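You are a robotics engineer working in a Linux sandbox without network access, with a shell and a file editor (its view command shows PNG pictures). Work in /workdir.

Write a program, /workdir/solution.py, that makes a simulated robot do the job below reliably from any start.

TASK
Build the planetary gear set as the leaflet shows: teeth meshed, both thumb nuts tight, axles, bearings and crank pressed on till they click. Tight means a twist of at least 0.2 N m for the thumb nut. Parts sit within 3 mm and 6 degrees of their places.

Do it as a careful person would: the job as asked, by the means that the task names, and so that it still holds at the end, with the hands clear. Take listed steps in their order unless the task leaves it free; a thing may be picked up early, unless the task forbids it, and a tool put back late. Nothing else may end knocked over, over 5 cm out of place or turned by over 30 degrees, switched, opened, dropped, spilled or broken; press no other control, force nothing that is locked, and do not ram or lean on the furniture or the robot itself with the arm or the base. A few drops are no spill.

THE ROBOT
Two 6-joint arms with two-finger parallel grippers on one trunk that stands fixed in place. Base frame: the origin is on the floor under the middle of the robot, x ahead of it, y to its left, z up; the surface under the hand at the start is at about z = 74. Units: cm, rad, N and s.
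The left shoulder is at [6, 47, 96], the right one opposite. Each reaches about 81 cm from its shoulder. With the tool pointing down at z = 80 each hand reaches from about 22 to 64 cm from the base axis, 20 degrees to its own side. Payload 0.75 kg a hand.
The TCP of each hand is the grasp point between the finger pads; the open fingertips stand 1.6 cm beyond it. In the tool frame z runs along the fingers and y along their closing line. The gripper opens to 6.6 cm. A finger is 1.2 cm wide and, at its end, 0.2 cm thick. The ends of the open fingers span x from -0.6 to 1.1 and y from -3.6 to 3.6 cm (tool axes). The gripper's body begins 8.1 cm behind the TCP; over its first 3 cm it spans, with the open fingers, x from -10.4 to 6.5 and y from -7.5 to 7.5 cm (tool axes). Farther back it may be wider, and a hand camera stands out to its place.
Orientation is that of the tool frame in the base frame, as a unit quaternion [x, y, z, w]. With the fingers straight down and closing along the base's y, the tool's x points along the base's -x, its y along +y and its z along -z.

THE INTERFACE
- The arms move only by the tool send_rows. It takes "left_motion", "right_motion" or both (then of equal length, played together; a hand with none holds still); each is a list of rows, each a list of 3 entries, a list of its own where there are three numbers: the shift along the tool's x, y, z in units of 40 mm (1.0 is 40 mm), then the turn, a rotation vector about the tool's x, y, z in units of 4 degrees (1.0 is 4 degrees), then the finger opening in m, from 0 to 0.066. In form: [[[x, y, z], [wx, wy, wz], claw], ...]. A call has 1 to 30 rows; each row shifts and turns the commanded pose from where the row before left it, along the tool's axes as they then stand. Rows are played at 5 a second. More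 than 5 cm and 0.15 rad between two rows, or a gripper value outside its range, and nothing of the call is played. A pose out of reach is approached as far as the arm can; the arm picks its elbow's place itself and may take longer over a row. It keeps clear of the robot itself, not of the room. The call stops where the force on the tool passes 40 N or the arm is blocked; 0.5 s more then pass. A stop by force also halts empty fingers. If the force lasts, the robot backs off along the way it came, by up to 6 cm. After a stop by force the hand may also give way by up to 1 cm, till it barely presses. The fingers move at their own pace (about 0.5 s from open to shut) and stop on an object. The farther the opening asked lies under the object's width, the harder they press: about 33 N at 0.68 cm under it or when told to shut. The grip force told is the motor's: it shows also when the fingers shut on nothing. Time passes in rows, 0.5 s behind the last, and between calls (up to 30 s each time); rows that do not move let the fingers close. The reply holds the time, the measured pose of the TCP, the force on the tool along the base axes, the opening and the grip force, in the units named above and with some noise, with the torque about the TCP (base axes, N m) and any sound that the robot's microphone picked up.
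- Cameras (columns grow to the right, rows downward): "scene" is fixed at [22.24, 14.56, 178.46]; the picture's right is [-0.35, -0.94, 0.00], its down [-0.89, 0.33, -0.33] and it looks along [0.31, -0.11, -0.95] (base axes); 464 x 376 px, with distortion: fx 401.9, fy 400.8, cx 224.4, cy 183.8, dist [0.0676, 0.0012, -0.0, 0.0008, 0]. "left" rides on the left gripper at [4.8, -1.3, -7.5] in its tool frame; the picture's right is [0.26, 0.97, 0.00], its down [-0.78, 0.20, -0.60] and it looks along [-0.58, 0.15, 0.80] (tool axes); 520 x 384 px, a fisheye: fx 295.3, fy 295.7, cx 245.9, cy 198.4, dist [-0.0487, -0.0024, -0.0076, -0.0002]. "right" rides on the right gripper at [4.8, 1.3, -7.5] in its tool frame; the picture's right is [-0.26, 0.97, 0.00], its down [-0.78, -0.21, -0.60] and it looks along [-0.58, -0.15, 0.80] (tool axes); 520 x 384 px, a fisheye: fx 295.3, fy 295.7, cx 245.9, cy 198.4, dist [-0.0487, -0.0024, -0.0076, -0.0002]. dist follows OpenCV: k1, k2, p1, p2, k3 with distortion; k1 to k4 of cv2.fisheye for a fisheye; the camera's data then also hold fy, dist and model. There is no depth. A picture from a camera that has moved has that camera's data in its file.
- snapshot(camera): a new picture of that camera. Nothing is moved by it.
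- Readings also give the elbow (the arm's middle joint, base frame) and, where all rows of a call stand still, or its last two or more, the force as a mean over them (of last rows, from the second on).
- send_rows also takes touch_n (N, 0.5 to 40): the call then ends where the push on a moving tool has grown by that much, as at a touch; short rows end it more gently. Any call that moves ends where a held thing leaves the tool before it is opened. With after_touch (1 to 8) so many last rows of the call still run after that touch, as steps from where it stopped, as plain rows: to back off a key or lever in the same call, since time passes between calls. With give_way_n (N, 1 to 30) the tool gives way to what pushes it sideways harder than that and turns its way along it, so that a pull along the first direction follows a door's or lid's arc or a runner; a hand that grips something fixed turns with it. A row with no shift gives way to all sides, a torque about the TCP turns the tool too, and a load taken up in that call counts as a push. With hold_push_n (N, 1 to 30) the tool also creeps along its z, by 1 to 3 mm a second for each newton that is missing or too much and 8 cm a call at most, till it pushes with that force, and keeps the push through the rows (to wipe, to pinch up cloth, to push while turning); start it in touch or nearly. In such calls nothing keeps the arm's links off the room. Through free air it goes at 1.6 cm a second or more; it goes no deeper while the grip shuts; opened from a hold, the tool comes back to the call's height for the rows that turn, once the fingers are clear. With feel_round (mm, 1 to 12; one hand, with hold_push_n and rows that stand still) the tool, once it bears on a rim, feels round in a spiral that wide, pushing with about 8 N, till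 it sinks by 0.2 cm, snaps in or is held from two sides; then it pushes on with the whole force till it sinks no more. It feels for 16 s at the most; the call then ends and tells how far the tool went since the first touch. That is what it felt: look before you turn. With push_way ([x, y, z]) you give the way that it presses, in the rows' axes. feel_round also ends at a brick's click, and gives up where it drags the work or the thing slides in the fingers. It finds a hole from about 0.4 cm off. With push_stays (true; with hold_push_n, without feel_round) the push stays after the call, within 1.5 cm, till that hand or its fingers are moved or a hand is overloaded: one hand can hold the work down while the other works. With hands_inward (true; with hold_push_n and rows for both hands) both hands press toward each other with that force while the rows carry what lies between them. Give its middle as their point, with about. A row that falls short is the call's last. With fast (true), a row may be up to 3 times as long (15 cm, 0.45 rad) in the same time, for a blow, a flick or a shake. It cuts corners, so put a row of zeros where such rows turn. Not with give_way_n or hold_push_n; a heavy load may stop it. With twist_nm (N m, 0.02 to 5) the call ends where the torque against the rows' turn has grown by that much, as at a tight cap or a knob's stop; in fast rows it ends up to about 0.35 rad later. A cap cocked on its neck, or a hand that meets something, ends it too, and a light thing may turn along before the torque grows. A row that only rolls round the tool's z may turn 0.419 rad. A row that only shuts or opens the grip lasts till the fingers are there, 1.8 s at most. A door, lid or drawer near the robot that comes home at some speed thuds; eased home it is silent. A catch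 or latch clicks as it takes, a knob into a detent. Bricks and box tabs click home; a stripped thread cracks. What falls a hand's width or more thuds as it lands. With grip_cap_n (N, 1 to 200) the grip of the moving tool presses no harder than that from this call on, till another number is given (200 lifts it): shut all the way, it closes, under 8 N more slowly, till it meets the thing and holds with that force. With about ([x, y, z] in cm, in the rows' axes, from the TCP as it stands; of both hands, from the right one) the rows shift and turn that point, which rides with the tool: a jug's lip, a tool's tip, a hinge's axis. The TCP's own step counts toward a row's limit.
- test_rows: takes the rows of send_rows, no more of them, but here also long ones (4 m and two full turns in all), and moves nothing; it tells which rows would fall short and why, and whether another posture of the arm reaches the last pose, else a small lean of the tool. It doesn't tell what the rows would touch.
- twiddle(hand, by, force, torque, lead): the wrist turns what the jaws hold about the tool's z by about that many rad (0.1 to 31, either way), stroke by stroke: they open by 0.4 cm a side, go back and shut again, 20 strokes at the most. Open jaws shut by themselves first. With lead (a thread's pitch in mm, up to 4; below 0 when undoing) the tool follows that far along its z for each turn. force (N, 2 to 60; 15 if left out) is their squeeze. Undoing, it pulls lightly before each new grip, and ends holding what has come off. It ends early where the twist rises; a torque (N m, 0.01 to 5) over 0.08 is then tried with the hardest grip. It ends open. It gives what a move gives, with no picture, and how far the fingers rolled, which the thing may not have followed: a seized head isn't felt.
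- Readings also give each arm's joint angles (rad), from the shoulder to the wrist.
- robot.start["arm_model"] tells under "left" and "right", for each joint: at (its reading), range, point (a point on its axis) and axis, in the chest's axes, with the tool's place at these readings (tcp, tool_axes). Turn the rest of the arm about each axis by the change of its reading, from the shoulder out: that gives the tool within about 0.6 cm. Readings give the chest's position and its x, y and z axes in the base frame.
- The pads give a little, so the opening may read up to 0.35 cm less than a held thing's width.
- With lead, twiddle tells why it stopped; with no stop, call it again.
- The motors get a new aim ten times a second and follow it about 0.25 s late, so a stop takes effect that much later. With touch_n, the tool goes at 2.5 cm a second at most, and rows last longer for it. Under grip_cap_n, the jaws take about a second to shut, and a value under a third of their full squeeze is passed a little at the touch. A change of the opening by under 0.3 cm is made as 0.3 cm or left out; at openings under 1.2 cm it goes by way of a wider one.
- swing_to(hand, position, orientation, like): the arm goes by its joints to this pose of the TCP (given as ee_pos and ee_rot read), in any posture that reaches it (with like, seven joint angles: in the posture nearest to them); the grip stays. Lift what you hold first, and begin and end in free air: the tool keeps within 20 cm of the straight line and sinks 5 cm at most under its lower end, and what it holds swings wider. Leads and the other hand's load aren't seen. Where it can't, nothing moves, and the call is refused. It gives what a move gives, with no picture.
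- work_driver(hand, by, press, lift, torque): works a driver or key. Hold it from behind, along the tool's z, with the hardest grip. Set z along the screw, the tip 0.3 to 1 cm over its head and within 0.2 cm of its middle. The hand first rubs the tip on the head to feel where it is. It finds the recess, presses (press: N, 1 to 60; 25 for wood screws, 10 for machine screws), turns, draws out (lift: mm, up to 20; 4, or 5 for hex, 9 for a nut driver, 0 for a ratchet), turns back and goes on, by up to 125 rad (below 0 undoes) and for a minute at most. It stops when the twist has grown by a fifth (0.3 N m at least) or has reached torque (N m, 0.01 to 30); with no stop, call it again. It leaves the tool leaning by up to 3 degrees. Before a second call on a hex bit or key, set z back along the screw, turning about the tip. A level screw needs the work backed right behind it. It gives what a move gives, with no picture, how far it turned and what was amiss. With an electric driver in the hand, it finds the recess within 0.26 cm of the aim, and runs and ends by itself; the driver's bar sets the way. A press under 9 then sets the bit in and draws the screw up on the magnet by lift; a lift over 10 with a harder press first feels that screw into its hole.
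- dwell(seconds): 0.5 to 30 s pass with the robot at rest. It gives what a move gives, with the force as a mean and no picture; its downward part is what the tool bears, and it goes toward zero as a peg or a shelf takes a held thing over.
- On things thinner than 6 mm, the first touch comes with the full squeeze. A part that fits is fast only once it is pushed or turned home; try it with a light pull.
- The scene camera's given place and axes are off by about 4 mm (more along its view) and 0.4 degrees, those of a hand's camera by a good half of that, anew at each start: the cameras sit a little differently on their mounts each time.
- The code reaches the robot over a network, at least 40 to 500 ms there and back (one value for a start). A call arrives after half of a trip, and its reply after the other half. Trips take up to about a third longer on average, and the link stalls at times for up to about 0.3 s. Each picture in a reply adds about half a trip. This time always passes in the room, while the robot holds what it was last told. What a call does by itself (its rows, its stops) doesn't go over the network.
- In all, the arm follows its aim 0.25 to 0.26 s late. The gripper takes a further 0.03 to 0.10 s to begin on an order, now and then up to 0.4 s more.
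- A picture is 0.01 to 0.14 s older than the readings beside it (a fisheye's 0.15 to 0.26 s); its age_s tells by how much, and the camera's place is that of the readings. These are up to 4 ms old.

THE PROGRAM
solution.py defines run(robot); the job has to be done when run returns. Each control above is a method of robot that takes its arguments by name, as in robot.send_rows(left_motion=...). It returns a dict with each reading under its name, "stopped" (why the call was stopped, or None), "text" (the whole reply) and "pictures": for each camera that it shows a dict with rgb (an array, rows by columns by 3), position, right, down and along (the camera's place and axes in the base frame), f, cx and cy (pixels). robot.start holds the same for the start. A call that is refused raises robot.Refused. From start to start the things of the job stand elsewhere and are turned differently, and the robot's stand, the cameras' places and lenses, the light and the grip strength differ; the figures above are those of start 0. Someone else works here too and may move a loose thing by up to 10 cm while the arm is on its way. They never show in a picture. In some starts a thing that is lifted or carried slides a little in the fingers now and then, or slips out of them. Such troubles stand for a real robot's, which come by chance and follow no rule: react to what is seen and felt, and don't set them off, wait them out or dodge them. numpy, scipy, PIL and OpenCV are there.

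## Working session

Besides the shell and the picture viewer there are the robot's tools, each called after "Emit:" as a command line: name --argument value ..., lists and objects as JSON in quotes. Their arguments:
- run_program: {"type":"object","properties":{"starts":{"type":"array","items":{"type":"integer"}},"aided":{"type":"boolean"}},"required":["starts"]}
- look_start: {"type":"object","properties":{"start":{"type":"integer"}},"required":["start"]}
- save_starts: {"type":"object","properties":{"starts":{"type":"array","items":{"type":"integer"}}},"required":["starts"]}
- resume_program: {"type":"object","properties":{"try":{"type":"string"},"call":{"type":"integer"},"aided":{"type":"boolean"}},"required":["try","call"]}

Start 0 reads:
t: 0.0
left_ee_pos: [34.81, 4.86, 96.55]
left_ee_rot: [0.003, 1.0, 0.006, -0.005]
left_force: [-0.1, 0.0, 0.0]
left_ft_torque: [0.0, 0.06, 0.0]
left_gripper_width: 6.59
left_grip_force: 0.0
left_joint angles: [0.97, 0.579, 0.0, 1.035, 0.002, 1.545, 0.963]
left_elbow: [18.12, 29.29, 117.81]
right_ee_pos: [43.83, -38.26, 102.17]
right_ee_rot: [0.001, 1.0, -0.003, -0.007]
right_force: [-0.9, 0.3, 0.0]
right_ft_torque: [-0.04, 0.06, 0.0]
right_gripper_width: 6.59
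right_grip_force: 0.1
right_joint angles: [0.229, 0.112, 0.0, 1.559, -0.002, 1.485, 0.229]
right_elbow: [15.0, -44.9, 125.1]
chest position: [0.01, -0.01, 95.98]
chest axes: [[1.0, -0.0002, 0.0], [0.0002, 1.0, 0.0], [0.0, 0.0, 1.0]]
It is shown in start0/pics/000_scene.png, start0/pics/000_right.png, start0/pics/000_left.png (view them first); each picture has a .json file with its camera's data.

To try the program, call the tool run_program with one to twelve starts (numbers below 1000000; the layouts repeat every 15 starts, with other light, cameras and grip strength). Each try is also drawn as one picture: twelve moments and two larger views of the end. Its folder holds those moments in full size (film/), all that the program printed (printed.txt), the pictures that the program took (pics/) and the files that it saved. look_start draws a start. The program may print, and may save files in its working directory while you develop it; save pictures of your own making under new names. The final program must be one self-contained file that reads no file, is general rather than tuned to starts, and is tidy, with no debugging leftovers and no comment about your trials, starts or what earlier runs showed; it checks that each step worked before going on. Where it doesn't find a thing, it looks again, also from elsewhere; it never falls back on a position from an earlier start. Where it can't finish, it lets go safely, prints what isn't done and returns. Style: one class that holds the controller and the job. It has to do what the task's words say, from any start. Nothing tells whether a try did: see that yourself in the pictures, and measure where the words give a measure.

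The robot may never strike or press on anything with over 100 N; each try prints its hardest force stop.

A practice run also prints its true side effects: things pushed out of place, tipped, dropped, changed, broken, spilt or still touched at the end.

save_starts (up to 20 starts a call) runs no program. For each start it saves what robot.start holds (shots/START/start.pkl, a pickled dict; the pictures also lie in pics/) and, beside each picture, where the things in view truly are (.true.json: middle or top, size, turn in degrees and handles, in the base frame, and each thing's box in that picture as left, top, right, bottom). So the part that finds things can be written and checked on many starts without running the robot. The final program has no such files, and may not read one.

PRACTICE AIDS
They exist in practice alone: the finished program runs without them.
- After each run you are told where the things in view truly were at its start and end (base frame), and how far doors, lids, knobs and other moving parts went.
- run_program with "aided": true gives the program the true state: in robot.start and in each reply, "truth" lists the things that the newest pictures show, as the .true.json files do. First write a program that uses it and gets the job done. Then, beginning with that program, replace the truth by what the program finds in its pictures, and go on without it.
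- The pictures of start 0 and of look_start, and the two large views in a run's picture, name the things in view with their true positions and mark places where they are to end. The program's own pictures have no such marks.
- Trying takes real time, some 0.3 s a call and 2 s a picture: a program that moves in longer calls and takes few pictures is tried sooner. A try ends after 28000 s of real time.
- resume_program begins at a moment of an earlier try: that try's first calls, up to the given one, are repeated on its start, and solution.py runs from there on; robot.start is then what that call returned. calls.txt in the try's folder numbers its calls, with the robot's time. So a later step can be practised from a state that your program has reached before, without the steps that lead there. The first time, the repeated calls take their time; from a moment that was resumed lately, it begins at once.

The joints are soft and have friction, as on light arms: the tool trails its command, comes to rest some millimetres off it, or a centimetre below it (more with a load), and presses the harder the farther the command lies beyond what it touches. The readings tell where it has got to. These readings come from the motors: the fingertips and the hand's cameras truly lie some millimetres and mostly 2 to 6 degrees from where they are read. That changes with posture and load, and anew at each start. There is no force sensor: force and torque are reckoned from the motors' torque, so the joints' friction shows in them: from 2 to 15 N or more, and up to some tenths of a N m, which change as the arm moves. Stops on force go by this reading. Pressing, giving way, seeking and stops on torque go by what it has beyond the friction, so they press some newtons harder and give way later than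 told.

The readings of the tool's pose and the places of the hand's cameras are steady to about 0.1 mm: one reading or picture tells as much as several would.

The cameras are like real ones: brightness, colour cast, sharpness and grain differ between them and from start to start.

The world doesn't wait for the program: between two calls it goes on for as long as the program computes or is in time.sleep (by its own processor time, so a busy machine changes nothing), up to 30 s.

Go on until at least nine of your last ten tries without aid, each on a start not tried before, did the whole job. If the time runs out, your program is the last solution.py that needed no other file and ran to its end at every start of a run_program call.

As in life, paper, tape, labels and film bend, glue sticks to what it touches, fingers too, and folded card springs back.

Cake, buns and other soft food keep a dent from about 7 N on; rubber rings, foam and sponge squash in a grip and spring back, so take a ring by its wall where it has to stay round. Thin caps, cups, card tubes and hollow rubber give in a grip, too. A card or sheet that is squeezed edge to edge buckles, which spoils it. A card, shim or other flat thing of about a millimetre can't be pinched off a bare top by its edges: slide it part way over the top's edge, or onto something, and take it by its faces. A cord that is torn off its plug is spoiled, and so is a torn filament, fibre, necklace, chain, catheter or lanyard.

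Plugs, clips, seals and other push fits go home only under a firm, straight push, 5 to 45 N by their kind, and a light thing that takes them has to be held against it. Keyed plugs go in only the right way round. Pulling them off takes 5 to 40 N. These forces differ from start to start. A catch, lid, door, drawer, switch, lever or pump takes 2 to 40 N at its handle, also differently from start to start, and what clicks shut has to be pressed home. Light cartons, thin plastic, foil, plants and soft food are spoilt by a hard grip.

```bash
cd /workdir && ls -laR . | head -50 && cat start0/pics/*.json
```

```text
.:
total 16
drwxr-xr-x  4 agent agent 4096 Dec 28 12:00 .
drwxr-xr-x 22 root  root  4096 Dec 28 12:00 ..
drwxr-xr-x  2 agent agent 4096 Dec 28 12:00 pics
drwxr-xr-x  3 agent agent 4096 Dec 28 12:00 start0

./pics:
total 8
drwxr-xr-x 2 agent agent 4096 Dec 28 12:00 .
drwxr-xr-x 4 agent agent 4096 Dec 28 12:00 ..

./start0:
total 12
drwxr-xr-x 3 agent agent 4096 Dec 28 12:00 .
drwxr-xr-x 4 agent agent 4096 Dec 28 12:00 ..
drwxr-xr-x 2 agent agent 4096 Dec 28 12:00 pics

./start0/pics:
total 880
drwxr-xr-x 2 agent agent   4096 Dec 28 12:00 .
drwxr-xr-x 3 agent agent   4096 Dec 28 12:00 ..
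-rw-r--r-- 1 agent agent    273 Jan  1  1970 000_left.json
-rw-r--r-- 1 agent agent 285155 Jan  1  1970 000_left.png
-rw-r--r-- 1 agent agent    278 Jan  1  1970 000_right.json
-rw-r--r-- 1 agent agent 318254 Jan  1  1970 000_right.png
-rw-r--r-- 1 agent agent    271 Jan  1  1970 000_scene.json
-rw-r--r-- 1 agent agent 271988 Jan  1  1970 000_scene.png
{"position": [30.11, 3.47, 104.14], "right": [-0.251, 0.9679, 0.0142], "down": [0.7833, 0.1945, 0.5904], "along": [0.5687, 0.1593, -0.8069], "f": 295.3, "cx": 245.9, "cy": 198.4, "fy": 295.7, "dist": [-0.0487, -0.0024, -0.0076, -0.0002], "model": "fisheye", "age_s": 0.191}{"position": [39.15, -36.89, 109.67], "right": [0.2562, 0.9666, -0.0087], "down": [0.7838, -0.2025, 0.5869], "along": [0.5655, -0.1572, -0.8096], "f": 295.3, "cx": 245.9, "cy": 198.4, "fy": 295.7, "dist": [-0.0487, -0.0024, -0.0076, -0.0002], "model": "fisheye", "age_s": 0.185}{"position": [22.24, 14.56, 178.46], "right": [-0.3472, -0.9378, 0.0], "down": [-0.8866, 0.3282, -0.326], "along": [0.3057, -0.1132, -0.9454], "f": 401.9, "cx": 224.4, "cy": 183.8, "fy": 400.8, "dist": [0.0676, 0.0012, -0.0, 0.0008, 0], "model": "radial", "age_s": 0.093}
```

View /workdir/start0/pics/000_scene.png

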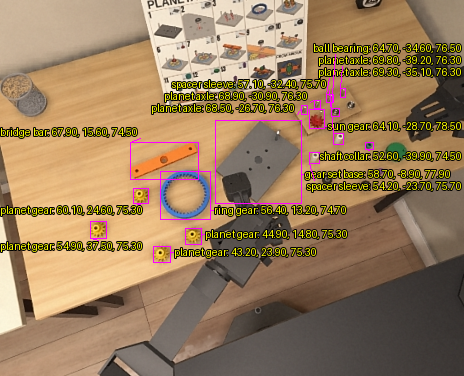

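View /workdir/start0/pics/000_right.png

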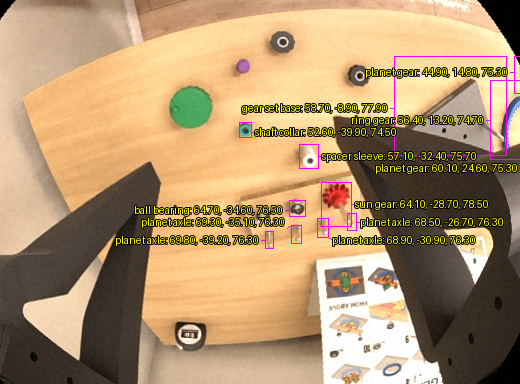

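View /workdir/start0/pics/000_left.png

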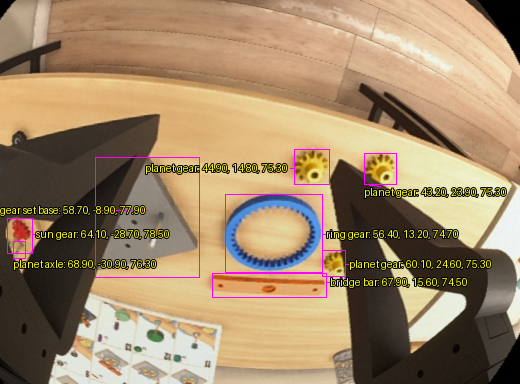

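Emit:
save_starts --starts '[0,1,2,3,4,5,6,7,8,9,10,11,12,13,14]'

```text
shots/0: start.pkl, pics/000_scene.true.json, pics/000_right.true.json, pics/000_left.true.json
shots/1: start.pkl, pics/000_scene.true.json, pics/000_right.true.json, pics/000_left.true.json
shots/2: start.pkl, pics/000_scene.true.json, pics/000_right.true.json, pics/000_left.true.json
shots/3: start.pkl, pics/000_scene.true.json, pics/000_right.true.json, pics/000_left.true.json
shots/4: start.pkl, pics/000_scene.true.json, pics/000_right.true.json, pics/000_left.true.json
shots/5: start.pkl, pics/000_scene.true.json, pics/000_right.true.json, pics/000_left.true.json
shots/6: start.pkl, pics/000_scene.true.json, pics/000_right.true.json, pics/000_left.true.json
shots/7: start.pkl, pics/000_scene.true.json, pics/000_right.true.json, pics/000_left.true.json
shots/8: start.pkl, pics/000_scene.true.json, pics/000_right.true.json, pics/000_left.true.json
shots/9: start.pkl, pics/000_scene.true.json, pics/000_right.true.json, pics/000_left.true.json
shots/10: start.pkl, pics/000_scene.true.json, pics/000_right.true.json, pics/000_left.true.json
shots/11: start.pkl, pics/000_scene.true.json, pics/000_right.true.json, pics/000_left.true.json
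shots/12: start.pkl, pics/000_scene.true.json, pics/000_right.true.json, pics/000_left.true.json
shots/13: start.pkl, pics/000_scene.true.json, pics/000_right.true.json, pics/000_left.true.json
shots/14: start.pkl, pics/000_scene.true.json, pics/000_right.true.json, pics/000_left.true.json
```

```bash
cd /workdir && nproc && free -g && python3 -c "
import sys, numpy, scipy, cv2, PIL
print(sys.version, numpy.__version__, scipy.__version__, cv2.__version__, PIL.__version__)"; pip list 2>/dev/null | head -50
```

```text
2
               total        used        free      shared  buff/cache   available
Mem:               3           0           3           0           0           3
Swap:              0           0           0
3.13.15 (main, Aug  5 2026, 12:25:43) [GCC 15.3.0] 2.3.5 1.16.1 4.12.0 12.3.0
```

```bash
cd /workdir && ls shots/0 shots/0/pics && for c in scene left right; do cat shots/0/pics/000_$c.true.json; echo; done; python3 -c "
import pickle
s=pickle.load(open('shots/0/start.pkl','rb'))
for k,v in s.items():
    if k=='pictures':
        for c,p in v.items(): print(c,{a:(b if a!='rgb' else b.shape) for a,b in p.items()})
    else: print(k,':',v)
"
```

```text
shots/0:
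pics
start.pkl

shots/0/pics:
000_left.json
000_left.png
000_left.true.json
000_right.json
000_right.png
000_right.true.json
000_scene.json
000_scene.png
000_scene.true.json
{"time_s": 0.0, "things": [{"name": "gear set base", "centre": [58.7, -8.9, 77.9], "size": [19.6, 14.4, 7.8], "yaw": -60.0, "tilt": 0, "foot_top_z": [74.0, 81.8], "box": [215, 120, 301, 203]}, {"name": "planet gear", "centre": [44.9, 14.8, 75.3], "size": [4.1, 4.1, 2.6], "yaw": -82.0, "tilt": 0, "foot_top_z": [74.0, 76.6], "box": [185, 228, 201, 244]}, {"name": "planet gear", "centre": [43.2, 23.9, 75.3], "size": [4.1, 4.1, 2.6], "yaw": -72.0, "tilt": 0, "foot_top_z": [74.0, 76.6], "box": [153, 246, 170, 262]}, {"name": "planet gear", "centre": [60.1, 24.6, 75.3], "size": [4.1, 4.1, 2.6], "yaw": -102.0, "tilt": 0, "foot_top_z": [74.0, 76.6], "box": [133, 188, 148, 203]}, {"name": "planet gear", "centre": [54.9, 37.5, 75.3], "size": [4.1, 4.1, 2.6], "yaw": -48.0, "tilt": 0, "foot_top_z": [74.0, 76.6], "box": [90, 221, 106, 238]}, {"name": "ring gear", "centre": [56.4, 13.2, 74.7], "size": [13.2, 13.2, 1.4], "yaw": -96.0, "tilt": 0, "foot_top_z": [74.0, 75.4], "box": [160, 171, 210, 219]}, {"name": "sun gear", "centre": [64.1, -28.7, 78.5], "size": [4.0, 4.0, 7.4], "yaw": -84.0, "tilt": 0, "foot_top_z": [74.8, 82.2], "box": [309, 109, 324, 128]}, {"name": "bridge bar", "centre": [67.9, 15.6, 74.5], "size": [18.8, 3.2, 1.0], "yaw": -85.0, "tilt": 0, "foot_top_z": [74.0, 75.0], "box": [130, 142, 198, 179]}, {"name": "spacer sleeve", "centre": [54.2, -23.7, 75.7], "size": [1.8, 1.8, 3.4], "yaw": -95.0, "tilt": 0, "foot_top_z": [74.0, 77.4], "box": [309, 152, 319, 163]}, {"name": "spacer sleeve", "centre": [57.1, -32.4, 75.7], "size": [1.8, 1.8, 3.4], "yaw": -118.0, "tilt": 0, "foot_top_z": [74.0, 77.4], "box":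 [333, 133, 343, 144]}, {"name": "shaft collar", "centre": [52.6, -39.9, 74.5], "size": [1.6, 1.6, 1.1], "yaw": -119.0, "tilt": 0, "foot_top_z": [74.0, 75.1], "box": [365, 142, 373, 149]}, {"name": "planet axle", "centre": [68.5, -26.7, 76.3], "size": [1.3, 1.3, 4.2], "yaw": -84.0, "tilt": 0, "foot_top_z": [74.2, 78.4], "box": [301, 105, 307, 114]}, {"name": "planet axle", "centre": [68.9, -30.9, 76.3], "size": [1.3, 1.3, 4.2], "yaw": -84.0, "tilt": 0, "foot_top_z": [74.2, 78.4], "box": [314, 100, 320, 108]}, {"name": "planet axle", "centre": [69.3, -35.1, 76.3], "size": [1.3, 1.3, 4.2], "yaw": -84.0, "tilt": 0, "foot_top_z": [74.2, 78.4], "box": [326, 94, 333, 102]}, {"name": "planet axle", "centre": [69.8, -39.2, 76.3], "size": [1.3, 1.3, 4.2], "yaw": -84.0, "tilt": 0, "foot_top_z": [74.2, 78.4], "box": [340, 88, 345, 97]}, {"name": "ball bearing", "centre": [64.7, -34.6, 76.5], "size": [2.2, 2.2, 0.7], "yaw": -84.0, "tilt": 0, "foot_top_z": [76.2, 76.9], "box": [331, 108, 339, 116]}]}
{"time_s": 0.0, "things": [{"name": "gear set base", "centre": [58.7, -8.9, 77.9], "size": [19.6, 14.4, 7.8], "yaw": -60.0, "tilt": 0, "foot_top_z": [74.0, 81.8], "box": [95, 157, 199, 277]}, {"name": "planet gear", "centre": [44.9, 14.8, 75.3], "size": [4.1, 4.1, 2.6], "yaw": -82.0, "tilt": 0, "foot_top_z": [74.0, 76.6], "box": [294, 149, 329, 184]}, {"name": "planet gear", "centre": [43.2, 23.9, 75.3], "size": [4.1, 4.1, 2.6], "yaw": -72.0, "tilt": 0, "foot_top_z": [74.0, 76.6], "box": [364, 153, 396, 184]}, {"name": "planet gear", "centre": [60.1, 24.6, 75.3], "size": [4.1, 4.1, 2.6], "yaw": -102.0, "tilt": 0, "foot_top_z": [74.0, 76.6], "box": [322, 250, 345, 276]}, {"name": "planet gear", "centre": [54.9, 37.5, 75.3], "size": [4.1, 4.1, 2.6], "yaw": -48.0, "tilt": 0, "foot_top_z": [74.0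, 76.6]}, {"name": "ring gear", "centre": [56.4, 13.2, 74.7], "size": [13.2, 13.2, 1.4], "yaw": -96.0, "tilt": 0, "foot_top_z": [74.0, 75.4], "box": [225, 194, 322, 272]}, {"name": "sun gear", "centre": [64.1, -28.7, 78.5], "size": [4.0, 4.0, 7.4], "yaw": -84.0, "tilt": 0, "foot_top_z": [74.8, 82.2], "box": [7, 218, 32, 253]}, {"name": "bridge bar", "centre": [67.9, 15.6, 74.5], "size": [18.8, 3.2, 1.0], "yaw": -85.0, "tilt": 0, "foot_top_z": [74.0, 75.0], "box": [212, 273, 326, 297]}, {"name": "spacer sleeve", "centre": [54.2, -23.7, 75.7], "size": [1.8, 1.8, 3.4], "yaw": -95.0, "tilt": 0, "foot_top_z": [74.0, 77.4]}, {"name": "spacer sleeve", "centre": [57.1, -32.4, 75.7], "size": [1.8, 1.8, 3.4], "yaw": -118.0, "tilt": 0, "foot_top_z": [74.0, 77.4]}, {"name": "shaft collar", "centre": [52.6, -39.9, 74.5], "size": [1.6, 1.6, 1.1], "yaw": -119.0, "tilt": 0, "foot_top_z": [74.0, 75.1]}, {"name": "planet axle", "centre": [68.5, -26.7, 76.3], "size": [1.3, 1.3, 4.2], "yaw": -84.0, "tilt": 0, "foot_top_z": [74.2, 78.4]}, {"name": "planet axle", "centre": [68.9, -30.9, 76.3], "size": [1.3, 1.3, 4.2], "yaw": -84.0, "tilt": 0, "foot_top_z": [74.2, 78.4], "box": [13, 241, 25, 258]}, {"name": "planet axle", "centre": [69.3, -35.1, 76.3], "size": [1.3, 1.3, 4.2], "yaw": -84.0, "tilt": 0, "foot_top_z": [74.2, 78.4]}, {"name": "planet axle", "centre": [69.8, -39.2, 76.3], "size": [1.3, 1.3, 4.2], "yaw": -84.0, "tilt": 0, "foot_top_z": [74.2, 78.4]}, {"name": "ball bearing", "centre": [64.7, -34.6, 76.5], "size": [2.2, 2.2, 0.7], "yaw": -84.0, "tilt": 0, "foot_top_z": [76.2, 76.9]}]}
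{"time_s": 0.0, "things": [{"name": "gear set base", "centre": [58.7, -8.9, 77.9], "size": [19.6, 14.4, 7.8], "yaw": -60.0, "tilt": 0, "foot_top_z": [74.0, 81.8], "box": [394, 56, 506, 155]}, {"name": "planet gear", "centre": [44.9, 14.8, 75.3], "size": [4.1, 4.1, 2.6], "yaw": -82.0, "tilt": 0, "foot_top_z": [74.0, 76.6], "box": [514, 56, 539, 93]}, {"name": "planet gear", "centre": [43.2, 23.9, 75.3], "size": [4.1, 4.1, 2.6], "yaw": -72.0, "tilt": 0, "foot_top_z": [74.0, 76.6]}, {"name": "planet gear", "centre": [60.1, 24.6, 75.3], "size": [4.1, 4.1, 2.6], "yaw": -102.0, "tilt": 0, "foot_top_z": [74.0, 76.6], "box": [533, 131, 545, 149]}, {"name": "planet gear", "centre": [54.9, 37.5, 75.3], "size": [4.1, 4.1, 2.6], "yaw": -48.0, "tilt": 0, "foot_top_z": [74.0, 76.6]}, {"name": "ring gear", "centre": [56.4, 13.2, 74.7], "size": [13.2, 13.2, 1.4], "yaw": -96.0, "tilt": 0, "foot_top_z": [74.0, 75.4], "box": [490, 80, 542, 159]}, {"name": "sun gear", "centre": [64.1, -28.7, 78.5], "size": [4.0, 4.0, 7.4], "yaw": -84.0, "tilt": 0, "foot_top_z": [74.8, 82.2], "box": [321, 182, 351, 226]}, {"name": "bridge bar", "centre": [67.9, 15.6, 74.5], "size": [18.8, 3.2, 1.0], "yaw": -85.0, "tilt": 0, "foot_top_z": [74.0, 75.0]}, {"name": "spacer sleeve", "centre": [54.2, -23.7, 75.7], "size": [1.8, 1.8, 3.4], "yaw": -95.0, "tilt": 0, "foot_top_z": [74.0, 77.4]}, {"name": "spacer sleeve", "centre": [57.1, -32.4, 75.7], "size": [1.8, 1.8, 3.4], "yaw": -118.0, "tilt": 0, "foot_top_z": [74.0, 77.4], "box": [299, 144, 318, 168]}, {"name": "shaft collar", "centre": [52.6, -39.9, 74.5], "size": [1.6, 1.6, 1.1], "yaw": -119.0, "tilt": 0, "foot_top_z": [74.0, 75.1], "box": [239, 122, 251, 137]}, {"name": "planet axle", "centre": [68.5, -26.7, 76.3], "size": [1.3, 1.3, 4.2], "yaw": -84.0, "tilt":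 0, "foot_top_z": [74.2, 78.4], "box": [347, 213, 356, 230]}, {"name": "planet axle", "centre": [68.9, -30.9, 76.3], "size": [1.3, 1.3, 4.2], "yaw": -84.0, "tilt": 0, "foot_top_z": [74.2, 78.4], "box": [317, 218, 328, 237]}, {"name": "planet axle", "centre": [69.3, -35.1, 76.3], "size": [1.3, 1.3, 4.2], "yaw": -84.0, "tilt": 0, "foot_top_z": [74.2, 78.4], "box": [291, 225, 301, 243]}, {"name": "planet axle", "centre": [69.8, -39.2, 76.3], "size": [1.3, 1.3, 4.2], "yaw": -84.0, "tilt": 0, "foot_top_z": [74.2, 78.4], "box": [265, 231, 273, 248]}, {"name": "ball bearing", "centre": [64.7, -34.6, 76.5], "size": [2.2, 2.2, 0.7], "yaw": -84.0, "tilt": 0, "foot_top_z": [76.2, 76.9], "box": [289, 200, 305, 216]}]}
stopped : None
text : t: 0.0
left_ee_pos: [34.81, 4.86, 96.55]
left_ee_rot: [0.003, 1.0, 0.006, -0.005]
left_force: [-0.1, 0.0, 0.0]
left_ft_torque: [0.0, 0.06, 0.0]
left_gripper_width: 6.59
left_grip_force: 0.0
left_joint angles: [0.97, 0.579, 0.0, 1.035, 0.002, 1.545, 0.963]
left_elbow: [18.12, 29.29, 117.81]
right_ee_pos: [43.83, -38.26, 102.17]
right_ee_rot: [0.001, 1.0, -0.003, -0.007]
right_force: [-0.9, 0.3, 0.0]
right_ft_torque: [-0.04, 0.06, 0.0]
right_gripper_width: 6.59
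right_grip_force: 0.1
right_joint angles: [0.229, 0.112, 0.0, 1.559, -0.002, 1.485, 0.229]
right_elbow: [15.0, -44.9, 125.1]
chest position: [0.01, -0.01, 95.98]
chest axes: [[1.0, -0.0002, 0.0], [0.0002, 1.0, 0.0], [0.0, 0.0, 1.0]]
t : 0.0
left_ee_pos : [34.81, 4.86, 96.55]
left_ee_rot : [0.003, 1.0, 0.006, -0.005]
left_force : [-0.1, 0.0, 0.0]
left_ft_torque : [0.0, 0.06, 0.0]
left_gripper_width : 6.59
left_grip_force : 0.0
left_joint angles : [0.97, 0.579, 0.0, 1.035, 0.002, 1.545, 0.963]
left_elbow : [18.12, 29.29, 117.81]
right_ee_pos : [43.83, -38.26, 102.17]
right_ee_rot : [0.001, 1.0, -0.003, -0.007]
right_force : [-0.9, 0.3, 0.0]
right_ft_torque : [-0.04, 0.06, 0.0]
right_gripper_width : 6.59
right_grip_force : 0.1
right_joint angles : [0.229, 0.112, 0.0, 1.559, -0.002, 1.485, 0.229]
right_elbow : [15.0, -44.9, 125.1]
chest position : [0.01, -0.01, 95.98]
chest axes : [[1.0, -0.0002, 0.0], [0.0002, 1.0, 0.0], [0.0, 0.0, 1.0]]
scene {'position': array([ 22.24,  14.56, 178.46]), 'right': array([-0.3472, -0.9378,  0.    ]), 'down': array([-0.8866,  0.3282, -0.326 ]), 'along': array([ 0.3057, -0.1132, -0.9454]), 'f': 401.9, 'cx': 224.4, 'cy': 183.8, 'fy': 400.8, 'dist': array([ 0.0676,  0.0012, -0.    ,  0.0008,  0.    ]), 'model': 'radial', 'age_s': 0.093, 'rgb': (376, 464, 3)}
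right {'position': array([ 39.15, -36.89, 109.67]), 'right': array([ 0.2562,  0.9666, -0.0087]), 'down': array([ 0.7838, -0.2025,  0.5869]), 'along': array([ 0.5655, -0.1572, -0.8096]), 'f': 295.3, 'cx': 245.9, 'cy': 198.4, 'fy': 295.7, 'dist': array([-0.0487, -0.0024, -0.0076, -0.0002]), 'model': 'fisheye', 'age_s': 0.185, 'rgb': (384, 520, 3)}
left {'position': array([ 30.11,   3.47, 104.14]), 'right': array([-0.251 ,  0.9679,  0.0142]), 'down': array([0.7833, 0.1945, 0.5904]), 'along': array([ 0.5687,  0.1593, -0.8069]), 'f': 295.3, 'cx': 245.9, 'cy': 198.4, 'fy': 295.7, 'dist': array([-0.0487, -0.0024, -0.0076, -0.0002]), 'model': 'fisheye', 'age_s': 0.191, 'rgb': (384, 520, 3)}
arm_model : {'left': {'at': [0.97023, 0.57997, 0.0, 1.03428, 0.00244, 1.54444, 0.96342], 'range': [[-3.05433, 3.05433], [-1.81514, 1.22173], [0.0, 0.0], [0.03491, 3.10669], [-3.05433, 3.05433], [-1.8326, 2.19911], [-3.05433, 3.05433]], 'point': [[6.0, 47.0, -4.8], [6.0, 47.0, 0.0], [6.0, 47.0, 0.0], [18.1, 29.33, 21.83], [29.4, 12.84, 20.97], [35.04, 4.6, 20.53], [34.92, 4.73, 10.06]], 'axis': [[0.0, 0.0, -1.0], [0.825, 0.5651, 0.0], [0.0, 0.0, 0.0], [0.825, 0.5651, 0.0], [-0.5646, 0.8242, 0.0433], [0.8249, 0.5652, -0.0025], [0.0117, -0.0126, 0.9999]], 'slides': [False, False, False, False, False, False, False], 'tcp': [34.82, 4.85, 0.56], 'tool_axes': [[-0.9999, 0.0058, 0.0109], [0.0059, 0.9999, 0.0125], [-0.0109, 0.0126, -0.9999]]}, 'right': {'at': [0.22846, 0.11222, 0.0, 1.5591, -0.00157, 1.48528, 0.22864], 'range': [[-3.05433, 3.05433], [-1.81514, 1.22173], [0.0, 0.0], [0.03491, 3.10669], [-3.05433, 3.05433], [-1.8326, 2.19911], [-3.05433, 3.05433]], 'point': [[6.0, -47.0, -4.81], [6.0, -47.0, 0.0], [6.0, -47.0, 0.0], [15.04, -44.9, 29.14], [34.42, -40.39, 27.14], [44.11, -38.14, 26.14],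 [43.96, -38.19, 15.66]], 'axis': [[0.0, 0.0, 1.0], [-0.2265, 0.974, 0.0], [0.0, 0.0, 0.0], [-0.2265, 0.974, 0.0], [0.9691, 0.2253, -0.1003], [-0.2266, 0.974, -0.0015], [-0.0142, -0.0049, -0.9999]], 'slides': [False, False, False, False, False, False, False], 'tcp': [43.83, -38.24, 6.16], 'tool_axes': [[-0.9999, 0.0009, 0.0134], [0.0008, 1.0, -0.0049], [-0.0134, -0.0049, -0.9999]]}}
```

```bash
cd /workdir && mkdir -p v && cat > up.py <<'E'
import sys, cv2
def up(src,dst,k=2,box=None):
    im=cv2.imread(src)
    if box: im=im[box[1]:box[3],box[0]:box[2]]
    cv2.imwrite(dst,cv2.resize(im,None,fx=k,fy=k,interpolation=cv2.INTER_CUBIC))
if __name__=='__main__':
    a=sys.argv
    up(a[1],a[2],float(a[3]),[int(x) for x in a[4:8]] if len(a)>4 else None)
E
python3 up.py shots/0/pics/000_scene.png v/a.png 4 110 0 440 270
python3 - <<'E'
import cv2, numpy as np
ims=[cv2.imread(f'/workdir/shots/{i}/pics/000_scene.png') for i in range(15)]
print([i.shape for i in ims])
H=max(i.shape[0] for i in ims);W=max(i.shape[1] for i in ims)
ims=[cv2.copyMakeBorder(i,0,H-i.shape[0],0,W-i.shape[1],0) for i in ims]
ims.append(ims[0]*0)
cv2.imwrite('/workdir/v/b.png',np.vstack([np.hstack(ims[r*4:r*4+4]) for r in range(4)]))
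E
```

```text
[(376, 464, 3), (376, 464, 3), (376, 464, 3), (376, 464, 3), (376, 464, 3), (376, 464, 3), (376, 464, 3), (376, 464, 3), (376, 464, 3), (376, 464, 3), (376, 464, 3), (376, 464, 3), (376, 464, 3), (376, 464, 3), (376, 464, 3)]
```

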